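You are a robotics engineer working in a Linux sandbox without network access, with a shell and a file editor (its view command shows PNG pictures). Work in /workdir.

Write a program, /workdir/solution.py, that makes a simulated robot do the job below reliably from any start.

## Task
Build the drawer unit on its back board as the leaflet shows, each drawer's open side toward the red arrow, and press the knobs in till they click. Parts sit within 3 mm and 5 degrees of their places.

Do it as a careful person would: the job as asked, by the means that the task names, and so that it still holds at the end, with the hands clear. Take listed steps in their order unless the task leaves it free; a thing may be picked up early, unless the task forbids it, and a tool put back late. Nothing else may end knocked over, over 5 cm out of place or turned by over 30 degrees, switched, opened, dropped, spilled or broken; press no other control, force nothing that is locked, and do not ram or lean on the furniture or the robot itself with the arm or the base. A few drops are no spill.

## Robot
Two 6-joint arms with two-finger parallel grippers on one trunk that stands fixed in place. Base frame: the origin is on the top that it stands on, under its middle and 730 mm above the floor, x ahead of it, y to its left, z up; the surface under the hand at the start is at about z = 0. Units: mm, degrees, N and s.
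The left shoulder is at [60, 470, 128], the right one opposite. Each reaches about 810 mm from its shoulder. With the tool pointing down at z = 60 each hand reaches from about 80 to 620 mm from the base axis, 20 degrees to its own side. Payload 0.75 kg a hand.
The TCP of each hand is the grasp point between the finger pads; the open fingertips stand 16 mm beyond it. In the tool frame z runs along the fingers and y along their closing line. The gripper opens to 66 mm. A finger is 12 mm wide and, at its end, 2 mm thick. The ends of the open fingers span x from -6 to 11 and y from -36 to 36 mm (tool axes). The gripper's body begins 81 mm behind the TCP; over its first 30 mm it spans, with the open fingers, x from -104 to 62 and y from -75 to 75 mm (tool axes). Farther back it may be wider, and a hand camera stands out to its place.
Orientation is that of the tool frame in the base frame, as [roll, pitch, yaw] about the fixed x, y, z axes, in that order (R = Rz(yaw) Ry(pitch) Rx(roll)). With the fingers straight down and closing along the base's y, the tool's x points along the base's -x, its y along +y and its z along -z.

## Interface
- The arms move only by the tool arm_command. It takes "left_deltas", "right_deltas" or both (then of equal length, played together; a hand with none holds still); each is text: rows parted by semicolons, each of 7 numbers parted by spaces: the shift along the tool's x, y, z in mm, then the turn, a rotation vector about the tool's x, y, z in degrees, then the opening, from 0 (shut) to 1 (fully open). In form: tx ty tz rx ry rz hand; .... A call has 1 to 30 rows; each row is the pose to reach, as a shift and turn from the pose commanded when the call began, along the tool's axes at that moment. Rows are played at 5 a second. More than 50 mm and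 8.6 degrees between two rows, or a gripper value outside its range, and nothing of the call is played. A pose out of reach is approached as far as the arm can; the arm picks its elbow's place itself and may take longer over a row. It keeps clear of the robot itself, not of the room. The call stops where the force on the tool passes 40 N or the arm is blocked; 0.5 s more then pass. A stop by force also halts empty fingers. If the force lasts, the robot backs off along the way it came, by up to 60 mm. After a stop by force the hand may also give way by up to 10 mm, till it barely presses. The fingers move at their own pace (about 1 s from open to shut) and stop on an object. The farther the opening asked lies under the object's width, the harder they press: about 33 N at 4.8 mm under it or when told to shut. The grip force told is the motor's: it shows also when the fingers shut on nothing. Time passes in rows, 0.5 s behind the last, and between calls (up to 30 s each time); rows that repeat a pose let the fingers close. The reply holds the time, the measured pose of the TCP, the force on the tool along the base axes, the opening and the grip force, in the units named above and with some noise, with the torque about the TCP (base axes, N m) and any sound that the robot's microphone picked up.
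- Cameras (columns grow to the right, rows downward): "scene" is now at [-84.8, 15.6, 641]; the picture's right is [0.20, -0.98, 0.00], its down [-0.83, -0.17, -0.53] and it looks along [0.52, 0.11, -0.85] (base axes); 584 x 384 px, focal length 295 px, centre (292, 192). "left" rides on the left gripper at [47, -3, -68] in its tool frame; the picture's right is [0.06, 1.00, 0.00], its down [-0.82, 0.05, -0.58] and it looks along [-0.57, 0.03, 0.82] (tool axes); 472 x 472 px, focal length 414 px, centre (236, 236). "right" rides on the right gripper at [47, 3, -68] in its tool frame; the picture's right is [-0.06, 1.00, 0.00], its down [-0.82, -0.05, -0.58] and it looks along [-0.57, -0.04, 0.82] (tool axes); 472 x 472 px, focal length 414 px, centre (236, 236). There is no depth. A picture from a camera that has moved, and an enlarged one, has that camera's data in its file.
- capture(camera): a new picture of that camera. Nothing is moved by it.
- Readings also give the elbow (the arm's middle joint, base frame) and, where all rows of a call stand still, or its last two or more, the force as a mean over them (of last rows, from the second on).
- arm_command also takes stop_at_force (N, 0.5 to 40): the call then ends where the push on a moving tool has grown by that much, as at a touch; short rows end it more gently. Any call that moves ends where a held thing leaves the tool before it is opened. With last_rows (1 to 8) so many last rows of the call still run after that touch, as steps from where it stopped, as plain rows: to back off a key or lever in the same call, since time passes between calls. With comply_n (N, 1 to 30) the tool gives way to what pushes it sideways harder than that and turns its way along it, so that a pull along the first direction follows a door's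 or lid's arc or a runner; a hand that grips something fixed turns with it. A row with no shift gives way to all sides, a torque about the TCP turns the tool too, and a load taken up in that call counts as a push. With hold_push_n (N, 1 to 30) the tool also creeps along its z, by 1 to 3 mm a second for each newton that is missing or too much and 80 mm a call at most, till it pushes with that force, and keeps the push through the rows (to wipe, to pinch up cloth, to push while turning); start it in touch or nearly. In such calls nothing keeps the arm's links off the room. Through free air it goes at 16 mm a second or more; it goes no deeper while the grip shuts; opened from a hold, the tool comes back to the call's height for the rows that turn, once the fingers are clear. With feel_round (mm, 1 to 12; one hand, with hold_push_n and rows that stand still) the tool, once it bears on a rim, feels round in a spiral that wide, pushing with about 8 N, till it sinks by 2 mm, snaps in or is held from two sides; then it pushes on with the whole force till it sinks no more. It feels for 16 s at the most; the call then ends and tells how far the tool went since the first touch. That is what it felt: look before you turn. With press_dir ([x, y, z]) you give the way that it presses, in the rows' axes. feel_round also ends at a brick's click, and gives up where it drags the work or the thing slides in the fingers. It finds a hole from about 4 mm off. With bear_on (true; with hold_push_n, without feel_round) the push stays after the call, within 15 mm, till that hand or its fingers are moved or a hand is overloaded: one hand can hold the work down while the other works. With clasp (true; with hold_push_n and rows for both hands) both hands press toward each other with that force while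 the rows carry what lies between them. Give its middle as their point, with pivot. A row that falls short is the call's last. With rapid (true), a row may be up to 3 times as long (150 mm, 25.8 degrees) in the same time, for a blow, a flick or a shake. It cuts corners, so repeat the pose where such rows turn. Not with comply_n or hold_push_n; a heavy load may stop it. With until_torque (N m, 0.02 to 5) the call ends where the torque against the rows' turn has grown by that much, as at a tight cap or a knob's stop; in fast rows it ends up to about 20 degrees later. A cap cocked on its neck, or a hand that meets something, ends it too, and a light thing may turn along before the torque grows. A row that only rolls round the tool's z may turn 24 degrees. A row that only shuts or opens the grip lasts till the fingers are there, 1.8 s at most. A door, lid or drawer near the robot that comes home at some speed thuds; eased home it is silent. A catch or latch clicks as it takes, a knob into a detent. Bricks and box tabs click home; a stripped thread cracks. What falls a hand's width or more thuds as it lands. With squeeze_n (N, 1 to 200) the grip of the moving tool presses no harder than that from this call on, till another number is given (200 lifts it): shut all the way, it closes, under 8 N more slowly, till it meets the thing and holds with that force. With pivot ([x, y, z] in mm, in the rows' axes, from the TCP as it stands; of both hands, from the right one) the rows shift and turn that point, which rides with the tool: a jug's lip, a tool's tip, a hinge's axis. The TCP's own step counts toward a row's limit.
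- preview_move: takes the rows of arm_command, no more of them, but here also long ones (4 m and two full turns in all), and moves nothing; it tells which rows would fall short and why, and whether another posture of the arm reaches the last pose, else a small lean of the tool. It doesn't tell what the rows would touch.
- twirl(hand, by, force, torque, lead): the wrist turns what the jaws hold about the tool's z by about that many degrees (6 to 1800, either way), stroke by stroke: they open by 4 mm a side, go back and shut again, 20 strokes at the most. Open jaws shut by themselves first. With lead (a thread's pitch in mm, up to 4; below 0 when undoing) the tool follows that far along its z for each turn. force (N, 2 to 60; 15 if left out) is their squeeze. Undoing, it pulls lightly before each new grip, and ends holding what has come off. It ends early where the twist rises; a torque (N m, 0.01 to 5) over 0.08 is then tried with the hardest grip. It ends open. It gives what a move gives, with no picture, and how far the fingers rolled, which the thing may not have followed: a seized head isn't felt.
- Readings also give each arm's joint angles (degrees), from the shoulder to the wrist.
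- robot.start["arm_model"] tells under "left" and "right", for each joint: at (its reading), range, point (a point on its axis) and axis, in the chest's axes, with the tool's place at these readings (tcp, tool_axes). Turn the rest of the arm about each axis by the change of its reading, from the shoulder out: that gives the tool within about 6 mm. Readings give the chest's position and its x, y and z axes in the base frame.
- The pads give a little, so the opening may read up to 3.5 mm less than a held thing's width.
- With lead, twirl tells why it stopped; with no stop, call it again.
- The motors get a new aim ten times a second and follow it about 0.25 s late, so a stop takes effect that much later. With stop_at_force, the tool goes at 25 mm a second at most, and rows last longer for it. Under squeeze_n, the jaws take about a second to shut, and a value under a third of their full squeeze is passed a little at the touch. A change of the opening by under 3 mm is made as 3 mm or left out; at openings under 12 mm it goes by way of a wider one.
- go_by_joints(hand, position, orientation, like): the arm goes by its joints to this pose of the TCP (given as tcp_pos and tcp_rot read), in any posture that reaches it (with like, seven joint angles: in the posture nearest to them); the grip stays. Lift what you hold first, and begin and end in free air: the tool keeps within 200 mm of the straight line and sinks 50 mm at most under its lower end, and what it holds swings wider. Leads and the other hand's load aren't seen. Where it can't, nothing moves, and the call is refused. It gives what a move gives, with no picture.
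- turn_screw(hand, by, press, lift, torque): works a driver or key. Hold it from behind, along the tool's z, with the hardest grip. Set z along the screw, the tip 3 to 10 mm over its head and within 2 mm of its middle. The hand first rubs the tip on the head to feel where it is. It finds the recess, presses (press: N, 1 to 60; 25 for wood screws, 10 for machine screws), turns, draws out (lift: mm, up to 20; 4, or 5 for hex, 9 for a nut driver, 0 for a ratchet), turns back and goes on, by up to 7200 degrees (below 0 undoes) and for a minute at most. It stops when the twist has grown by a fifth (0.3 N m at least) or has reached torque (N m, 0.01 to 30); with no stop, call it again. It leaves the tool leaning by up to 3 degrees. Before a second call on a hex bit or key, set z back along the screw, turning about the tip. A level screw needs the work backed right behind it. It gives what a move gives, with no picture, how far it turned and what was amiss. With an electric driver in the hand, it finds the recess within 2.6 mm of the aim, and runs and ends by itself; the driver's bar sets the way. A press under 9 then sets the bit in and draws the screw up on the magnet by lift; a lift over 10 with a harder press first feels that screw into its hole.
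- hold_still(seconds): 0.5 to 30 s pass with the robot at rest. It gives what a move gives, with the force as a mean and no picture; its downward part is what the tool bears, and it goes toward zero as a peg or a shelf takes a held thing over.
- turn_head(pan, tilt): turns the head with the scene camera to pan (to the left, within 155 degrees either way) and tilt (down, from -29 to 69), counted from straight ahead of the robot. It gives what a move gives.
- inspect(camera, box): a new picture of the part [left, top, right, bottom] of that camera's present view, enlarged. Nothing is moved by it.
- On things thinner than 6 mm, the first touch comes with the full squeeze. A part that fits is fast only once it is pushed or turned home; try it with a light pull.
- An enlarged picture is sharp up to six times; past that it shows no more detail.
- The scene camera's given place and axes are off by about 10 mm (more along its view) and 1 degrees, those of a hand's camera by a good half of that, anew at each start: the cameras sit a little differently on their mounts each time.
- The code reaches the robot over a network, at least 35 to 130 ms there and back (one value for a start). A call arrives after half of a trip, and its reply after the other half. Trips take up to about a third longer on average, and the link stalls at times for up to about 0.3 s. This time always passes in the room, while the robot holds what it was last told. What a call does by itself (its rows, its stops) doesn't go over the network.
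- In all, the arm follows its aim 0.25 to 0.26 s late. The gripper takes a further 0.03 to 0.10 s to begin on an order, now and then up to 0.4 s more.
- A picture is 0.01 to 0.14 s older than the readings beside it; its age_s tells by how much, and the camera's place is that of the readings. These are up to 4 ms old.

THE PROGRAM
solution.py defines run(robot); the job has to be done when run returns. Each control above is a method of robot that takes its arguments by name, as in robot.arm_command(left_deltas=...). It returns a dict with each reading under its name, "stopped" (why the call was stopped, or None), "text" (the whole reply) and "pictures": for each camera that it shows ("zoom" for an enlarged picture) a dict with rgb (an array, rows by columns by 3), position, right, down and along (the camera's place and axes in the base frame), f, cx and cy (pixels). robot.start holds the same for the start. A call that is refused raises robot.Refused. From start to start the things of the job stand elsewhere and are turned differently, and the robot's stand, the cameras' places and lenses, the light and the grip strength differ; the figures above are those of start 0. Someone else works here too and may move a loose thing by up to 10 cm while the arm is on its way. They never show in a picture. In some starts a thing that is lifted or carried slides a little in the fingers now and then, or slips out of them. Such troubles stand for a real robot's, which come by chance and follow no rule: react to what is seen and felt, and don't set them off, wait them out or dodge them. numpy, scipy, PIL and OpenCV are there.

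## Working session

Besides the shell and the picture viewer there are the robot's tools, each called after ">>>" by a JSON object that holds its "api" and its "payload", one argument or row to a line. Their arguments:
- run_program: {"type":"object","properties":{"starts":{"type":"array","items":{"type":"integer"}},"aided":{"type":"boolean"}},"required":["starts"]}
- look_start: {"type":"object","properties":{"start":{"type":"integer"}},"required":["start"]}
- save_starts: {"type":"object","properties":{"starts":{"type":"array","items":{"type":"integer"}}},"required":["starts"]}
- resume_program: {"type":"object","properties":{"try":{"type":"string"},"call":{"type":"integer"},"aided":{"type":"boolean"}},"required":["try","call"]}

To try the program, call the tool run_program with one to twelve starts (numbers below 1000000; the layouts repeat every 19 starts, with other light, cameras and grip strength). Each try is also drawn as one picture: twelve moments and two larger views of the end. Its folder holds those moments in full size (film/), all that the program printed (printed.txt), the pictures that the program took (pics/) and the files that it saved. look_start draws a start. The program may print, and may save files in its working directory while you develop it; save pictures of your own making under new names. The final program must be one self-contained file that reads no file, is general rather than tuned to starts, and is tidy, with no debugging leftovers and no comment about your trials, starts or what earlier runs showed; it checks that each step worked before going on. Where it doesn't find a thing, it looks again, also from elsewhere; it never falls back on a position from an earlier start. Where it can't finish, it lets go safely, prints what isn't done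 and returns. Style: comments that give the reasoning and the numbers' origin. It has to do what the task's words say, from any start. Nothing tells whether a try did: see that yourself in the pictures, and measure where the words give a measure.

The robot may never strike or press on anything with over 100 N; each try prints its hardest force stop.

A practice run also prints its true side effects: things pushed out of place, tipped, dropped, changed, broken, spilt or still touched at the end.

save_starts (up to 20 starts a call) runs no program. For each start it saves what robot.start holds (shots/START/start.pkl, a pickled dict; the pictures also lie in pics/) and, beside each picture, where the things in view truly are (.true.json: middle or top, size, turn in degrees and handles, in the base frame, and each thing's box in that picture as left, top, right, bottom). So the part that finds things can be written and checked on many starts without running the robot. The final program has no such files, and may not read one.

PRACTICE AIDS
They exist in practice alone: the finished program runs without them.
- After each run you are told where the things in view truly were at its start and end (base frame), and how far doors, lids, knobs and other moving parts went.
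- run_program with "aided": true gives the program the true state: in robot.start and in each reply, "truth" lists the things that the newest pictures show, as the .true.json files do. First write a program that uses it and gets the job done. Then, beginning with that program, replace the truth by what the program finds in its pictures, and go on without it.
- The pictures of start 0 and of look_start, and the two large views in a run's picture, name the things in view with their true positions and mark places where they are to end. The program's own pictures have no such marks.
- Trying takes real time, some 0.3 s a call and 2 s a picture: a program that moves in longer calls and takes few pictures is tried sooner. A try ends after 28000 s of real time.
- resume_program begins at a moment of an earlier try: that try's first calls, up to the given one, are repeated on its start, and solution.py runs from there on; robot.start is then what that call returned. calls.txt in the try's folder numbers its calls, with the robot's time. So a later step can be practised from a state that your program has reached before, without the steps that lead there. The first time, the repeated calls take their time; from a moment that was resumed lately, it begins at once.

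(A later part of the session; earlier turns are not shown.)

View /workdir/tmp/a.png

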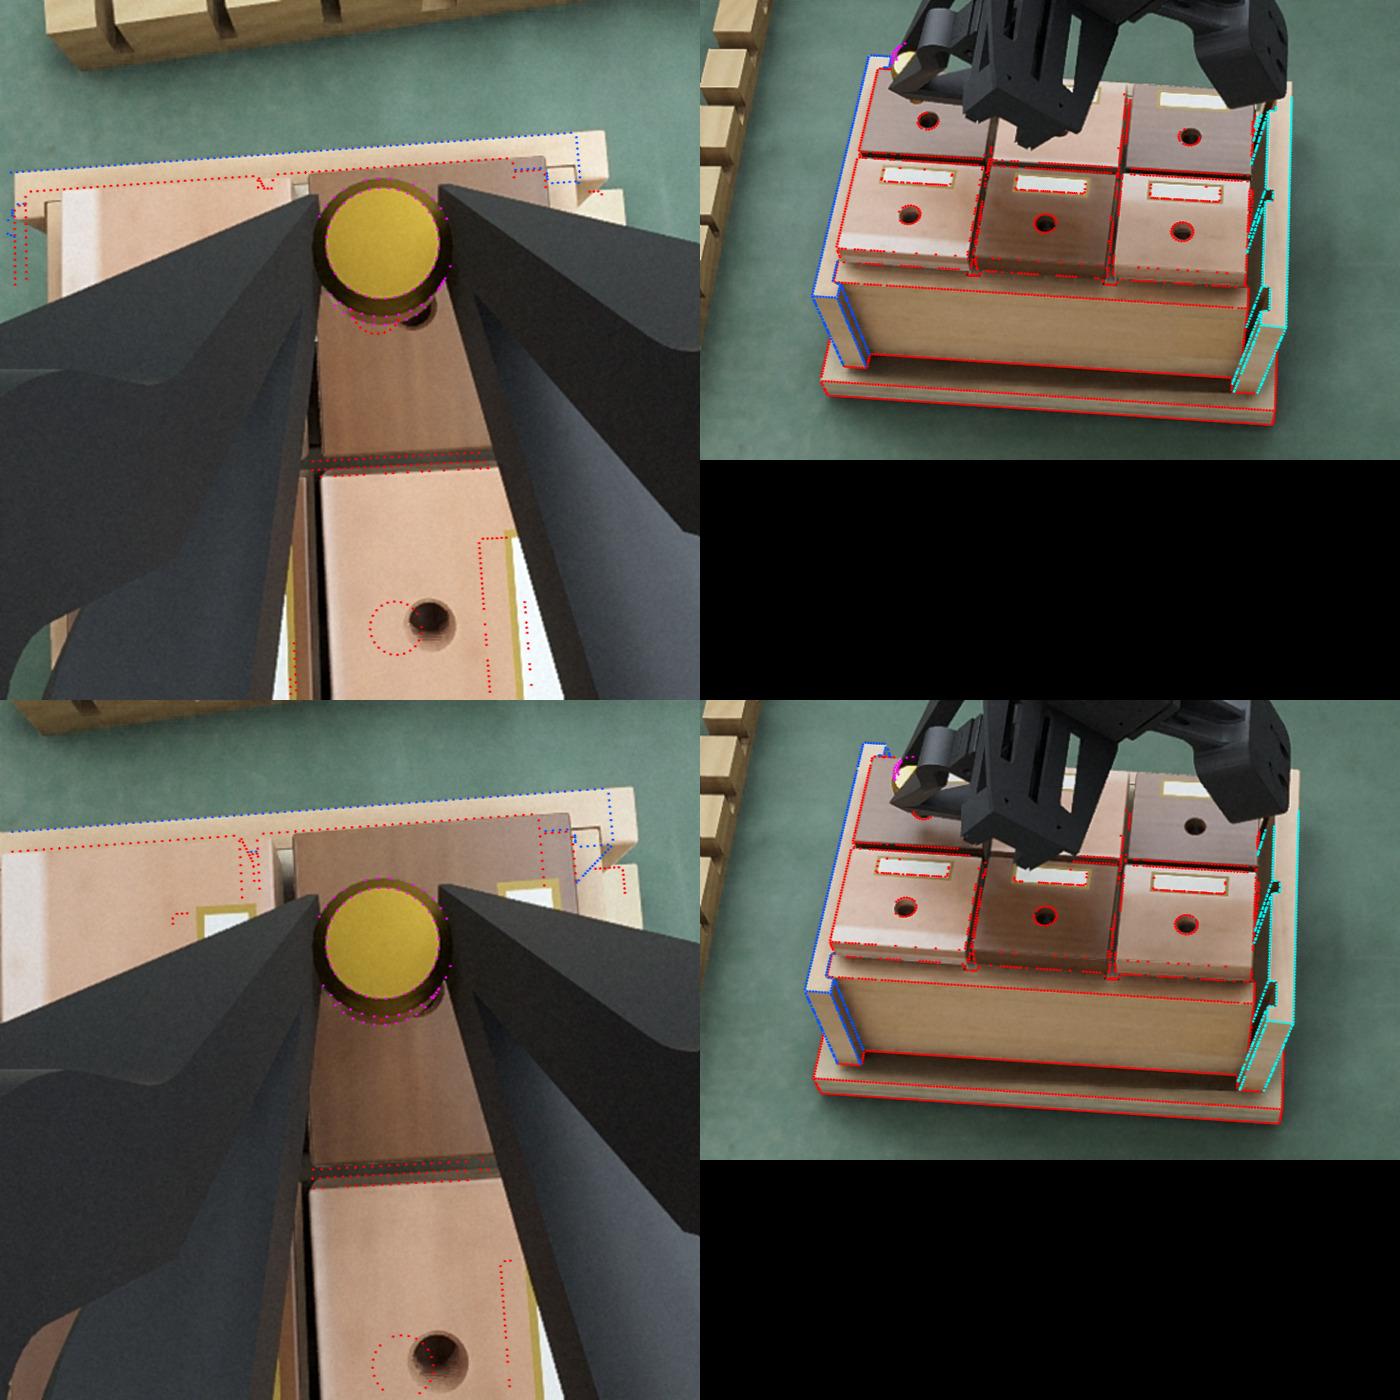

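```bash
cd /workdir && cat > hs.py <<'EOF'
import re,glob,sys,numpy as np
# the hand view's share on the unit in the chosen fit of each measure
for f in sorted(glob.glob('runs/%03d_start*/notes.txt'%int(sys.argv[1]))):
    out=''; grp=[]
    for l in list(open(f))+['end']:
        if l.startswith("  measure ['unit'"):
            m=re.findall(r'\[([^\]]*)\]',l); h=list(map(int,m[1].split())); e=list(map(int,m[2].split())); n=m[0].count(',')+1; k=len(h)//n
            x=np.array(m[3].split(),float) if len(m)>3 else np.zeros(6)
            try: merit=int(l.split()[-1])
            except: merit=0
            grp.append((merit,h[0],e[0],np.linalg.norm(x[:3])))
        else:
            if grp:
                b=max(grp); s=b[1]/max(b[2],1); out+=str(min(9,int(s*10))) if b[2]>40 else '-'
            grp=[]
            if l.startswith('plan'): out+=' '+l.split()[1][:2]+':'
            if l.startswith('  FAULT'): out+='F'
    print(f[14:16],out)
EOF
python3 hs.py 26
```

```text
38  si:------9 si:9999999 cr:----F----999999 cr:9--F9----99---9 lo:999F9999999998 sh:7788887F8888888F99888878988 sh:87878778 dr:-9-88-78 dr:-9988 dr:-----99 dr:79999988 dr:-9-77 dr: dr:988957 kn:5667647797 kn:7777776 kn:66556 kn:887787F8777775 kn:-787 kn: kn:6767
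40  si:88888 si:8999998 cr:99999999799 cr:7-8889998 lo:888F8888887576 sh:89766878 sh:9998987668 dr:9999888 dr:8888858 dr:6-888 dr:----88 dr:98888 dr:888999 kn:666677 kn:7677 kn:48878F58997 kn: kn:777767 kn: kn: kn: kn: kn:677767 kn: kn: kn: kn: kn: kn: kn:
49  si:89999-9 si:7-9-99F8-989 cr:889889999979 cr:---9F----9F7----9899-9 lo:998998F8898988768 sh:78887788 sh:88887F89888F988786668 dr:88778988 dr:999988 dr:89878 dr:87777958 dr:999868 dr:9--98 kn:7778 kn:7787 kn:545F-544445 kn: kn:998887 kn: kn:65565 kn:99988
50  si:7--99 si:7--99 cr:899998889999 cr:99998999999 lo:998888898 sh:777777F777777673899998F9999989899 sh:888887888867 dr:99999987 dr:86677 dr:67767 dr:688778 dr:7777787 dr:------88 kn: kn: kn:8887 kn:7766 kn: kn:7787 kn: kn: kn:7888876 kn: kn: kn:-9998 kn: kn:78886
51  si:89-9 si:79-98 cr:999999889999 cr:6--999--9 lo:9999887796 sh:8786788 sh:98888867 dr:999899 dr:9999987 dr:999988 dr:---86 dr:787777 dr:677786 kn:7776686 kn: kn:9999967 kn: kn:7666 kn:7777 kn: kn:576675 kn: kn:56666
53 9 si:8---9 si:6----8 cr:79-F799-999999 cr:---F---99---9 lo:999778858 sh:88888887889 sh:99998F8898F888888877778 dr:------67 dr:9999967 dr:88989877 dr:66766--8 dr:78888878 dr:899988 kn:6667 kn:77776 kn:7566 kn: kn:6777737 kn: kn:66666F6676676 kn: kn: kn:6666655
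54 9 si:7-----9 si:7---9 cr:89999999999 cr:99954---9 lo:999887678 sh:7687633 sh:345688898888898887 sh:77777F8777877866 dr:-----6 dr:-----77 dr:-6777 dr:-----7 dr:54677 dr:99888-59 kn:33232F212F212222F3123323 kn:323223F
55 
```

```bash
cd /workdir; ls; wc -l src/*; cat build.sh; cat src/a_geom.py src/b_shapes.py
```

```text
__pycache__
allcases.py
build.sh
cal0.py
cases.py
ck.py
devlib.py
devrec.py
dg.py
drops.py
dv.py
ed.py
exp.py
exp1.py
exp_drop.py
exp_lean.py
exp_m.py
fr.py
fr2.py
hs.py
lostcase.py
meas.py
mont.py
pfit.py
pics
rp.sh
runs
rv.py
shots
slide.py
slips.py
sn.py
solution.py
src
srv0.py
srv1.py
srv2.py
start0
summ.py
t.py
t1.py
t10.py
t11.py
t12.py
t13.py
t14.py
t15.py
t16.py
t17.py
t18.py
t19.py
t2.py
t20.py
t21.py
t22.py
t23.py
t24.py
t25.py
t3.py
t4.py
t5.py
t6.py
t7.py
t8.py
t9.py
tm.py
tmp
tr.py
tw.py
vis0.py
    69 src/a_geom.py
   239 src/b_shapes.py
   269 src/c_vision.py
   255 src/d_arm.py
   274 src/e_rig.py
   205 src/f_find.py
   206 src/g_kinds.py
   216 src/h_survey.py
   218 src/i_plan.py
   462 src/j_job.py
    17 src/z_run.py
  2430 total
#!/bin/bash
# build.sh [exp.py]: with an argument, a development build
cd /workdir
if [ -n "$1" ]; then cat src/[a-y]_*.py devrec.py "$1" > solution.py; else cat src/[a-z]_*.py > solution.py; fi
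python3 -m py_compile solution.py && wc -l solution.py
from collections import Counter, namedtuple
from functools import lru_cache
from itertools import product

import numpy as np
import cv2
from scipy.ndimage import gaussian_filter1d
from scipy.optimize import least_squares
from scipy.spatial.transform import Rotation

# ---------------------------------------------------------------- poses
# A pose is a 4 x 4 matrix; lengths are in mm, angles in degrees.


def pose(position=(0, 0, 0), rotation=np.eye(3)):
    T = np.eye(4)
    T[:3, :3], T[:3, 3] = rotation, position
    return T


def shift(x=0.0, y=0.0, z=0.0):
    return pose((x, y, z))


def turn(x=0.0, y=0.0, z=0.0):
    """The pose of a rotation vector."""
    return pose(rotation=cv2.Rodrigues(np.radians([x, y, z]))[0])


def inv(T):
    return pose(-T[:3, :3].T @ T[:3, 3], T[:3, :3].T)


def apply(T, points):
    return np.asarray(points, float) @ T[:3, :3].T + T[:3, 3]


def to_step(T):
    """Shift and rotation vector of a pose, as six numbers."""
    return np.r_[T[:3, 3], Rotation.from_matrix(T[:3, :3]).as_rotvec(degrees=True)]


def from_step(step):
    return shift(*step[:3]) @ turn(*step[3:])


def unit(v):
    v = np.asarray(v, float)
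    return v / np.maximum(np.linalg.norm(v, axis=-1, keepdims=True), 1e-12)


def wrap(angle):
    return (angle + 180.0) % 360.0 - 180.0


def heading(T):
    return np.degrees(np.arctan2(T[1, 0], T[0, 0]))


def lean(T):
    """How far the z axis of a pose stands off the vertical."""
    return np.degrees(np.arccos(np.clip(T[2, 2], -1, 1)))


def flat(x, y, yaw, z=0.0):
    return shift(x, y, z) @ turn(z=yaw)


DOWN = turn(y=180)      # the tool pointing down, its camera looking along the base's x


# ---------------------------------------------------------------- the kit's shapes
class Shape:
    """The edges that a camera can see of a thing, and boxes that stand for its bulk."""

    def __init__(self):
        self.samples = np.zeros((0, 13))    # point, direction, the two faces' normals, rounding (-1: smooth)
        self.boxes = []

    def edge(self, a, b, first, second, rounding=0.0, margin=1.2, spacing=1.5):
        a, b = np.array(a, float), np.array(b, float)
        length = np.linalg.norm(b - a)
        margin = min(margin, 0.35 * length)
        along = np.linspace(margin, length - margin, max(5, int(length / spacing)))
        rest = np.r_[unit(b - a), first, second, rounding]
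        rows = np.c_[a + along[:, None] * rest[:3], np.tile(rest, (len(along), 1))]
        self.samples = np.r_[self.samples, rows]
        return self

    def prism(self, outline, low, high, frame=np.eye(4), rounding=0.0):
        """The edges of an anticlockwise outline, drawn out along the frame's z."""
        corners = np.array(outline, float)
        sides = unit(np.roll(corners, -1, 0) - corners)
        normals = np.c_[sides[:, 1], -sides[:, 0], 0 * sides[:, 0]] @ frame[:3, :3].T
        for i, (a, b) in enumerate(zip(corners, np.roll(corners, -1, 0))):
            for z, up in ((low, -1), (high, 1)):
                self.edge(apply(frame, [*a, z]), apply(frame, [*b, z]), normals[i], up * frame[:3, 2], rounding)
            if sides[i - 1, 0] * sides[i, 1] > sides[i - 1, 1] * sides[i, 0]:       # an outer corner
                self.edge(apply(frame, [*a, low]), apply(frame, [*a, high]), normals[i - 1], normals[i], rounding)
        return self

    def mark(self, outline, z):
        """A figure that is painted on a face that looks up."""
        for a, b in zip(outline, outline[1:] + outline[:1]):
            self.edge([*a, z], [*b, z], UP, UP, margin=0.8, spacing=1.0)
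        return self

    def ring(self, x, y, z, radius, count=24):
        angles = np.radians(np.arange(count) * 360 / count)
        out, zero = np.c_[np.cos(angles), np.sin(angles), 0 * angles], np.zeros((count, 1))
        rows = np.c_[[x, y, z] + radius * out, np.cross(UP, out), zero + UP, zero + UP, zero]
        self.samples = np.r_[self.samples, rows]
        return self

    def lathe(self, profile, count=36):
        """A body turned about z from (radius, z) corners. Its lengthwise edges count only as outlines."""
        corners = np.array(profile, float)
        sides = unit(np.diff(corners, axis=0))
        normals = np.r_[[-UP], np.c_[sides[:, 1], 0 * sides[:, 1], -sides[:, 0]], [UP]]
        points = np.c_[corners[:, 0], 0 * corners[:, 0], corners[:, 1]]
        section, before, after = Shape(), turn(z=-180 / count), turn(z=180 / count)
        for k, point in enumerate(points):
            if k and sides[k - 1, 1] > 0:
                section.edge(points[k - 1], point, apply(before, normals[k]), apply(after, normals[k]), -1, 0.5, 0.8)
            if np.cross(normals[k + 1], normals[k])[1] > 0:     # an outer corner
                section.samples = np.r_[section.samples, [[*point, 0, 1, 0, *normals[k], *normals[k + 1], 0]]]
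        for k in range(count):
            turned = apply(turn(z=k * 360 / count), section.samples[:, :12].reshape(-1, 3)).reshape(-1, 12)
            self.samples = np.r_[self.samples, np.c_[turned, section.samples[:, 12]]]
        return self

    def box(self, low, high):
        self.boxes.append(np.sort(np.array([low, high], float), axis=0))
        return self

    def block(self, x, y, low, high):
        return self.prism(rectangle(x, y), low, high, rounding=0.6).box([-x, -y, low], [x, y, high])

    def add(self, shape, T=np.eye(4)):
        """Takes in a shape that stands square to this one."""
        directions = (shape.samples[:, 3:12].reshape(-1, 3) @ T[:3, :3].T).reshape(-1, 9)
        self.samples = np.r_[self.samples, np.c_[apply(T, shape.samples[:, :3]), directions, shape.samples[:, 12]]]
        for box in shape.boxes:
            self.box(*apply(T, box))
        return self

    @lru_cache(maxsize=None)
    def corners(self):
        return np.array([[box[i, 0], box[j, 1], box[k, 2]] for box in self.boxes for i, j, k in np.ndindex(2, 2, 2)])

    @lru_cache(maxsize=None)
    def extents(self):
        """The middles and half sizes, as columns, of a box round the whole and then of each box."""
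        boxes = np.array([[self.corners().min(0), self.corners().max(0)], *self.boxes])[..., None]
        return boxes.mean(1), np.ptp(boxes, axis=1) / 2

    @lru_cache(maxsize=None)
    def cloud(self, spacing=12.0):
        """Points all over the boxes' faces."""
        points = []
        for low, high in self.boxes:
            counts = np.ceil((high - low) / spacing).astype(int)
            grid = np.indices(counts + 1).reshape(3, -1).T / counts
            points.append(low + (high - low) * grid[((grid == 0) | (grid == 1)).any(1)])
        return np.concatenate(points)


def rectangle(x, y, middle=(0, 0)):
    return [(middle[0] + i * x, middle[1] + j * y) for i, j in ((-1, -1), (1, -1), (1, 1), (-1, 1))]


UP = np.array([0.0, 0.0, 1.0])

# All sizes were measured on the kit's parts in enlarged pictures. The unit's frame lies on the back
# board's upper face, in the middle between the grooves: x along the cross boards, y toward the arrow.
BACK_THICK, GROOVE_DEPTH, WALL_TOP = 18.0, 8.0, 75.0
SIDE_X, CROSS_Y, DIVIDER_X = 99.0, 57.0, 32.0
PLAY = 0.25             # on each side of a board in its groove


def back_board_shape():
    shape = Shape().prism(rectangle(115, 92.5, (0, 12.5)), -BACK_THICK, 0, rounding=0.6)
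    inner, outer, end = SIDE_X - 6 - PLAY, SIDE_X + 6 + PLAY, 71 + PLAY
    near, far = CROSS_Y - 6 - PLAY, CROSS_Y + 6 + PLAY
    for s in (1, -1):
        shape.edge([s * outer, -end, 0], [s * outer, end, 0], UP, [-s, 0, 0])
        shape.edge([s * inner, -near, 0], [s * inner, near, 0], UP, [s, 0, 0])
        shape.edge([-inner, s * near, 0], [inner, s * near, 0], UP, [0, s, 0])
        shape.edge([-inner, s * far, 0], [inner, s * far, 0], UP, [0, -s, 0])
        for t in (1, -1):
            shape.edge([s * inner, t * end, 0], [s * outer, t * end, 0], UP, [0, -t, 0])
            shape.edge([s * inner, t * far, 0], [s * inner, t * end, 0], UP, [s, 0, 0])
        shape.box([s * outer, -80, -GROOVE_DEPTH], [s * 115, 105, 0])
        shape.box([-inner, s * far, -GROOVE_DEPTH], [inner, s * end, 0])
    shape.box([-115, end, -GROOVE_DEPTH], [115, 105, 0]).box([-115, -80, -GROOVE_DEPTH], [115, -end, 0])
    shape.box([-inner, -near, -GROOVE_DEPTH], [inner, near, 0])
    shape.box([-115, -80, -BACK_THICK], [115, 105, -GROOVE_DEPTH])
    return shape.mark([(-17.3, 76.5), (17.3, 76.5), (0, 97.7)], 0)


# A board's frame lies in the middle of its lower edge: x along it, z up, its grooves on the side of +y.
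def grooved_shape(length, grooves):
    outline = [(-length / 2, -6), (length / 2, -6), (length / 2, 6)]
    for middle, width in sorted(grooves, reverse=True):
        a, b = middle + width / 2 + PLAY, middle - width / 2 - PLAY
        outline += [(a, 6), (a, 2.25), (b, 2.25), (b, 6)]
    shape = Shape().prism(outline + [(-length / 2, 6)], 0, 83, rounding=0.6)
    ends = [p[0] for p in outline[2:] if p[1] == 6] + [-length / 2]
    for a, b in zip(ends[::2], ends[1::2]):
        shape.box([a, 2.25, 0], [b, 6, 83])
    return shape.box([-length / 2, -6, 0], [length / 2, 2.25, 83])


def divider_shape(length, slots, from_top):
    """A 6 mm board with slots through half its height."""
    half, lower, upper, shape = length / 2, [], [], Shape()
    cuts = [x + s * (3 + PLAY) for x in slots for s in (-1, 1)]
    for a, b in zip(cuts[::2], cuts[1::2]):
        if from_top:
            upper = [(b, 75), (b, 37.25), (a, 37.25), (a, 75)] + upper
        else:
            lower += [(a, 0), (a, 37.75), (b, 37.75), (b, 0)]
    for a, b in zip([-half] + cuts[1::2], cuts[::2] + [half]):
        shape.box([a, -3, 0], [b, 3, 75])
    shape.box([-half, -3, 0 if from_top else 37.75], [half, 3, 37.25 if from_top else 75])
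    outline = [(-half, 0)] + lower + [(half, 0), (half, 75)] + upper + [(-half, 75)]
    return shape.prism(outline, -3, 3, turn(x=90), rounding=0.6)


BACK_BOARD = back_board_shape()
SIDE_BOARD = grooved_shape(142, [(-CROSS_Y, 12), (0, 6), (CROSS_Y, 12)])
CROSS_BOARD = grooved_shape(193, [(-DIVIDER_X, 6), (DIVIDER_X, 6)])
LONG_DIVIDER = divider_shape(193, [-DIVIDER_X, DIVIDER_X], True)
SHORT_DIVIDER = divider_shape(109, [0], False)

# The rack holds the boards upright, 8 mm above the table and 41 mm apart.
RACK_ORDER = [("short divider", SHORT_DIVIDER)] * 2 + [("long divider", LONG_DIVIDER)] \
    + [("cross board", CROSS_BOARD)] * 2 + [("side board", SIDE_BOARD)] * 2
RACK_PLACES = [flat(41 * (k - 3), 0, -90, 8) for k in range(7)]
RACK = Shape()
for (_, board), place in zip(RACK_ORDER, RACK_PLACES):
    RACK.add(board, place)
RAIL_TOP, SLOT_DEPTH = 26.0, 18.0
RAILS = Shape()
SLOT_WALLS = [place[0, 3] + s * (board.corners()[:, 1].max() + 0.4) for (_, board), place in zip(RACK_ORDER, RACK_PLACES) for s in (-1, 1)]
for y in (-35, 35):
    RAILS.box([-145, y - 11, 0], [145, y + 11, 8])
    for a, b in zip([-145] + SLOT_WALLS[1::2], SLOT_WALLS[::2] + [145]):
        RAILS.mark(rectangle((b - a) / 2, 11, ((a + b) / 2, y)), RAIL_TOP).box([a, y - 11, 8], [b, y + 11, RAIL_TOP])

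# A drawer stands on its back, with its front up; its label and its open side lie toward +y.
FRONT_LOW, FRONT_TOP, HOLE_Y = 75.5, 88.5, -5.0
DRAWER_FRONT = Shape().mark(rectangle(30.3, 25.3), FRONT_TOP).mark(rectangle(16.5, 4.05, (0, 16.65)), FRONT_TOP) \
    .ring(0, HOLE_Y, FRONT_TOP, 5.1)
DRAWER = Shape().block(28.5, 23.5, 0, FRONT_LOW).block(30.5, 25.5, FRONT_LOW, FRONT_TOP) \
    .mark(rectangle(16.5, 4.05, (0, 16.65)), FRONT_TOP).ring(0, HOLE_Y, FRONT_TOP, 5.1) \
    .add(Shape().mark(rectangle(23.5, 35.25, (0, -40.25)), 23.5), turn(x=-90))        # the rim of its 5 mm walls

# A knob's frame lies at the tip of its 8 mm peg, z toward its head.
PEG, KNOB_TOP, KNOB_RADIUS = 8.0, 26.0, 9.0
KNOB = Shape().lathe([(3, 0), (4, 1), (4, 8), (6, 8), (5, 14), (8, 14), (9, 15), (9, 24), (7, 26)]) \
    .box([-6.3, -6.3, 15], [6.3, 6.3, 25]).box([-8.3, -3.4, 15], [8.3, 3.4, 25]).box([-3.4, -8.3, 15], [3.4, 8.3, 25]) \
    .box([-2.8, -2.8, 1], [2.8, 2.8, 15])
LYING = shift(z=KNOB_RADIUS) @ turn(y=-90) @ shift(z=-13)       # a knob on its side, its peg toward +x
KNOB_ABOUT_NECK = Shape().add(KNOB, shift(z=-15))

# In N, from the volumes of the wood and the brass.
WEIGHTS = {"side board": 0.65, "cross board": 0.85, "long divider": 0.4, "short divider": 0.2, "drawer": 0.6, "knob": 0.3}

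# What stands about: the knobs' strip, the tray of the kit next door, the leaflet and the cameras' pole.
STRIP = Shape().block(145, 16, 0, 17)
for k in range(6):
    STRIP.ring(50 * k - 125, 0, 17, 5.2)
TRAY = Shape().block(130, 55, 0, 23).box([-120, -45, 23], [120, 45, 42])
LEAFLET_LEAN = turn(y=30)
LEAFLET = Shape().prism(rectangle(0.5, 211, (0.5, 0)), 0, 305).box([0, -211, 0], [1, 211, 305])
POLE = Shape().box([-48, -48, 0], [48, 48, 20])
for z in range(0, 400, 80):         # it leans back to the head's axis, 160 mm behind its foot
    POLE.box([-45 - 0.27 * z, -25, z], [25 - 0.27 * z, 25, z + 80])


class Thing:
    def __init__(self, name, shape, T, colour=None, fallen=False):
        self.name, self.shape, self.T, self.colour, self.fallen = name, shape, T, colour, fallen

    @property
    def corners(self):
        return apply(self.T, self.shape.corners())


class Wall(Thing):
    """A side board in its groove: it goes with the unit, but leans outward at a touch."""

    def __init__(self, unit, place):
        self.unit, self.place = unit, place
        super().__init__("wall", SIDE_BOARD, self.seat)

    @property
    def seat(self):
        return self.unit.T @ self.place

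    @property
    def T(self):
        return self.seat @ turn(x=self.lean)

    @T.setter
    def T(self, T):
        self.lean = to_step(inv(self.seat) @ T)[3]
```

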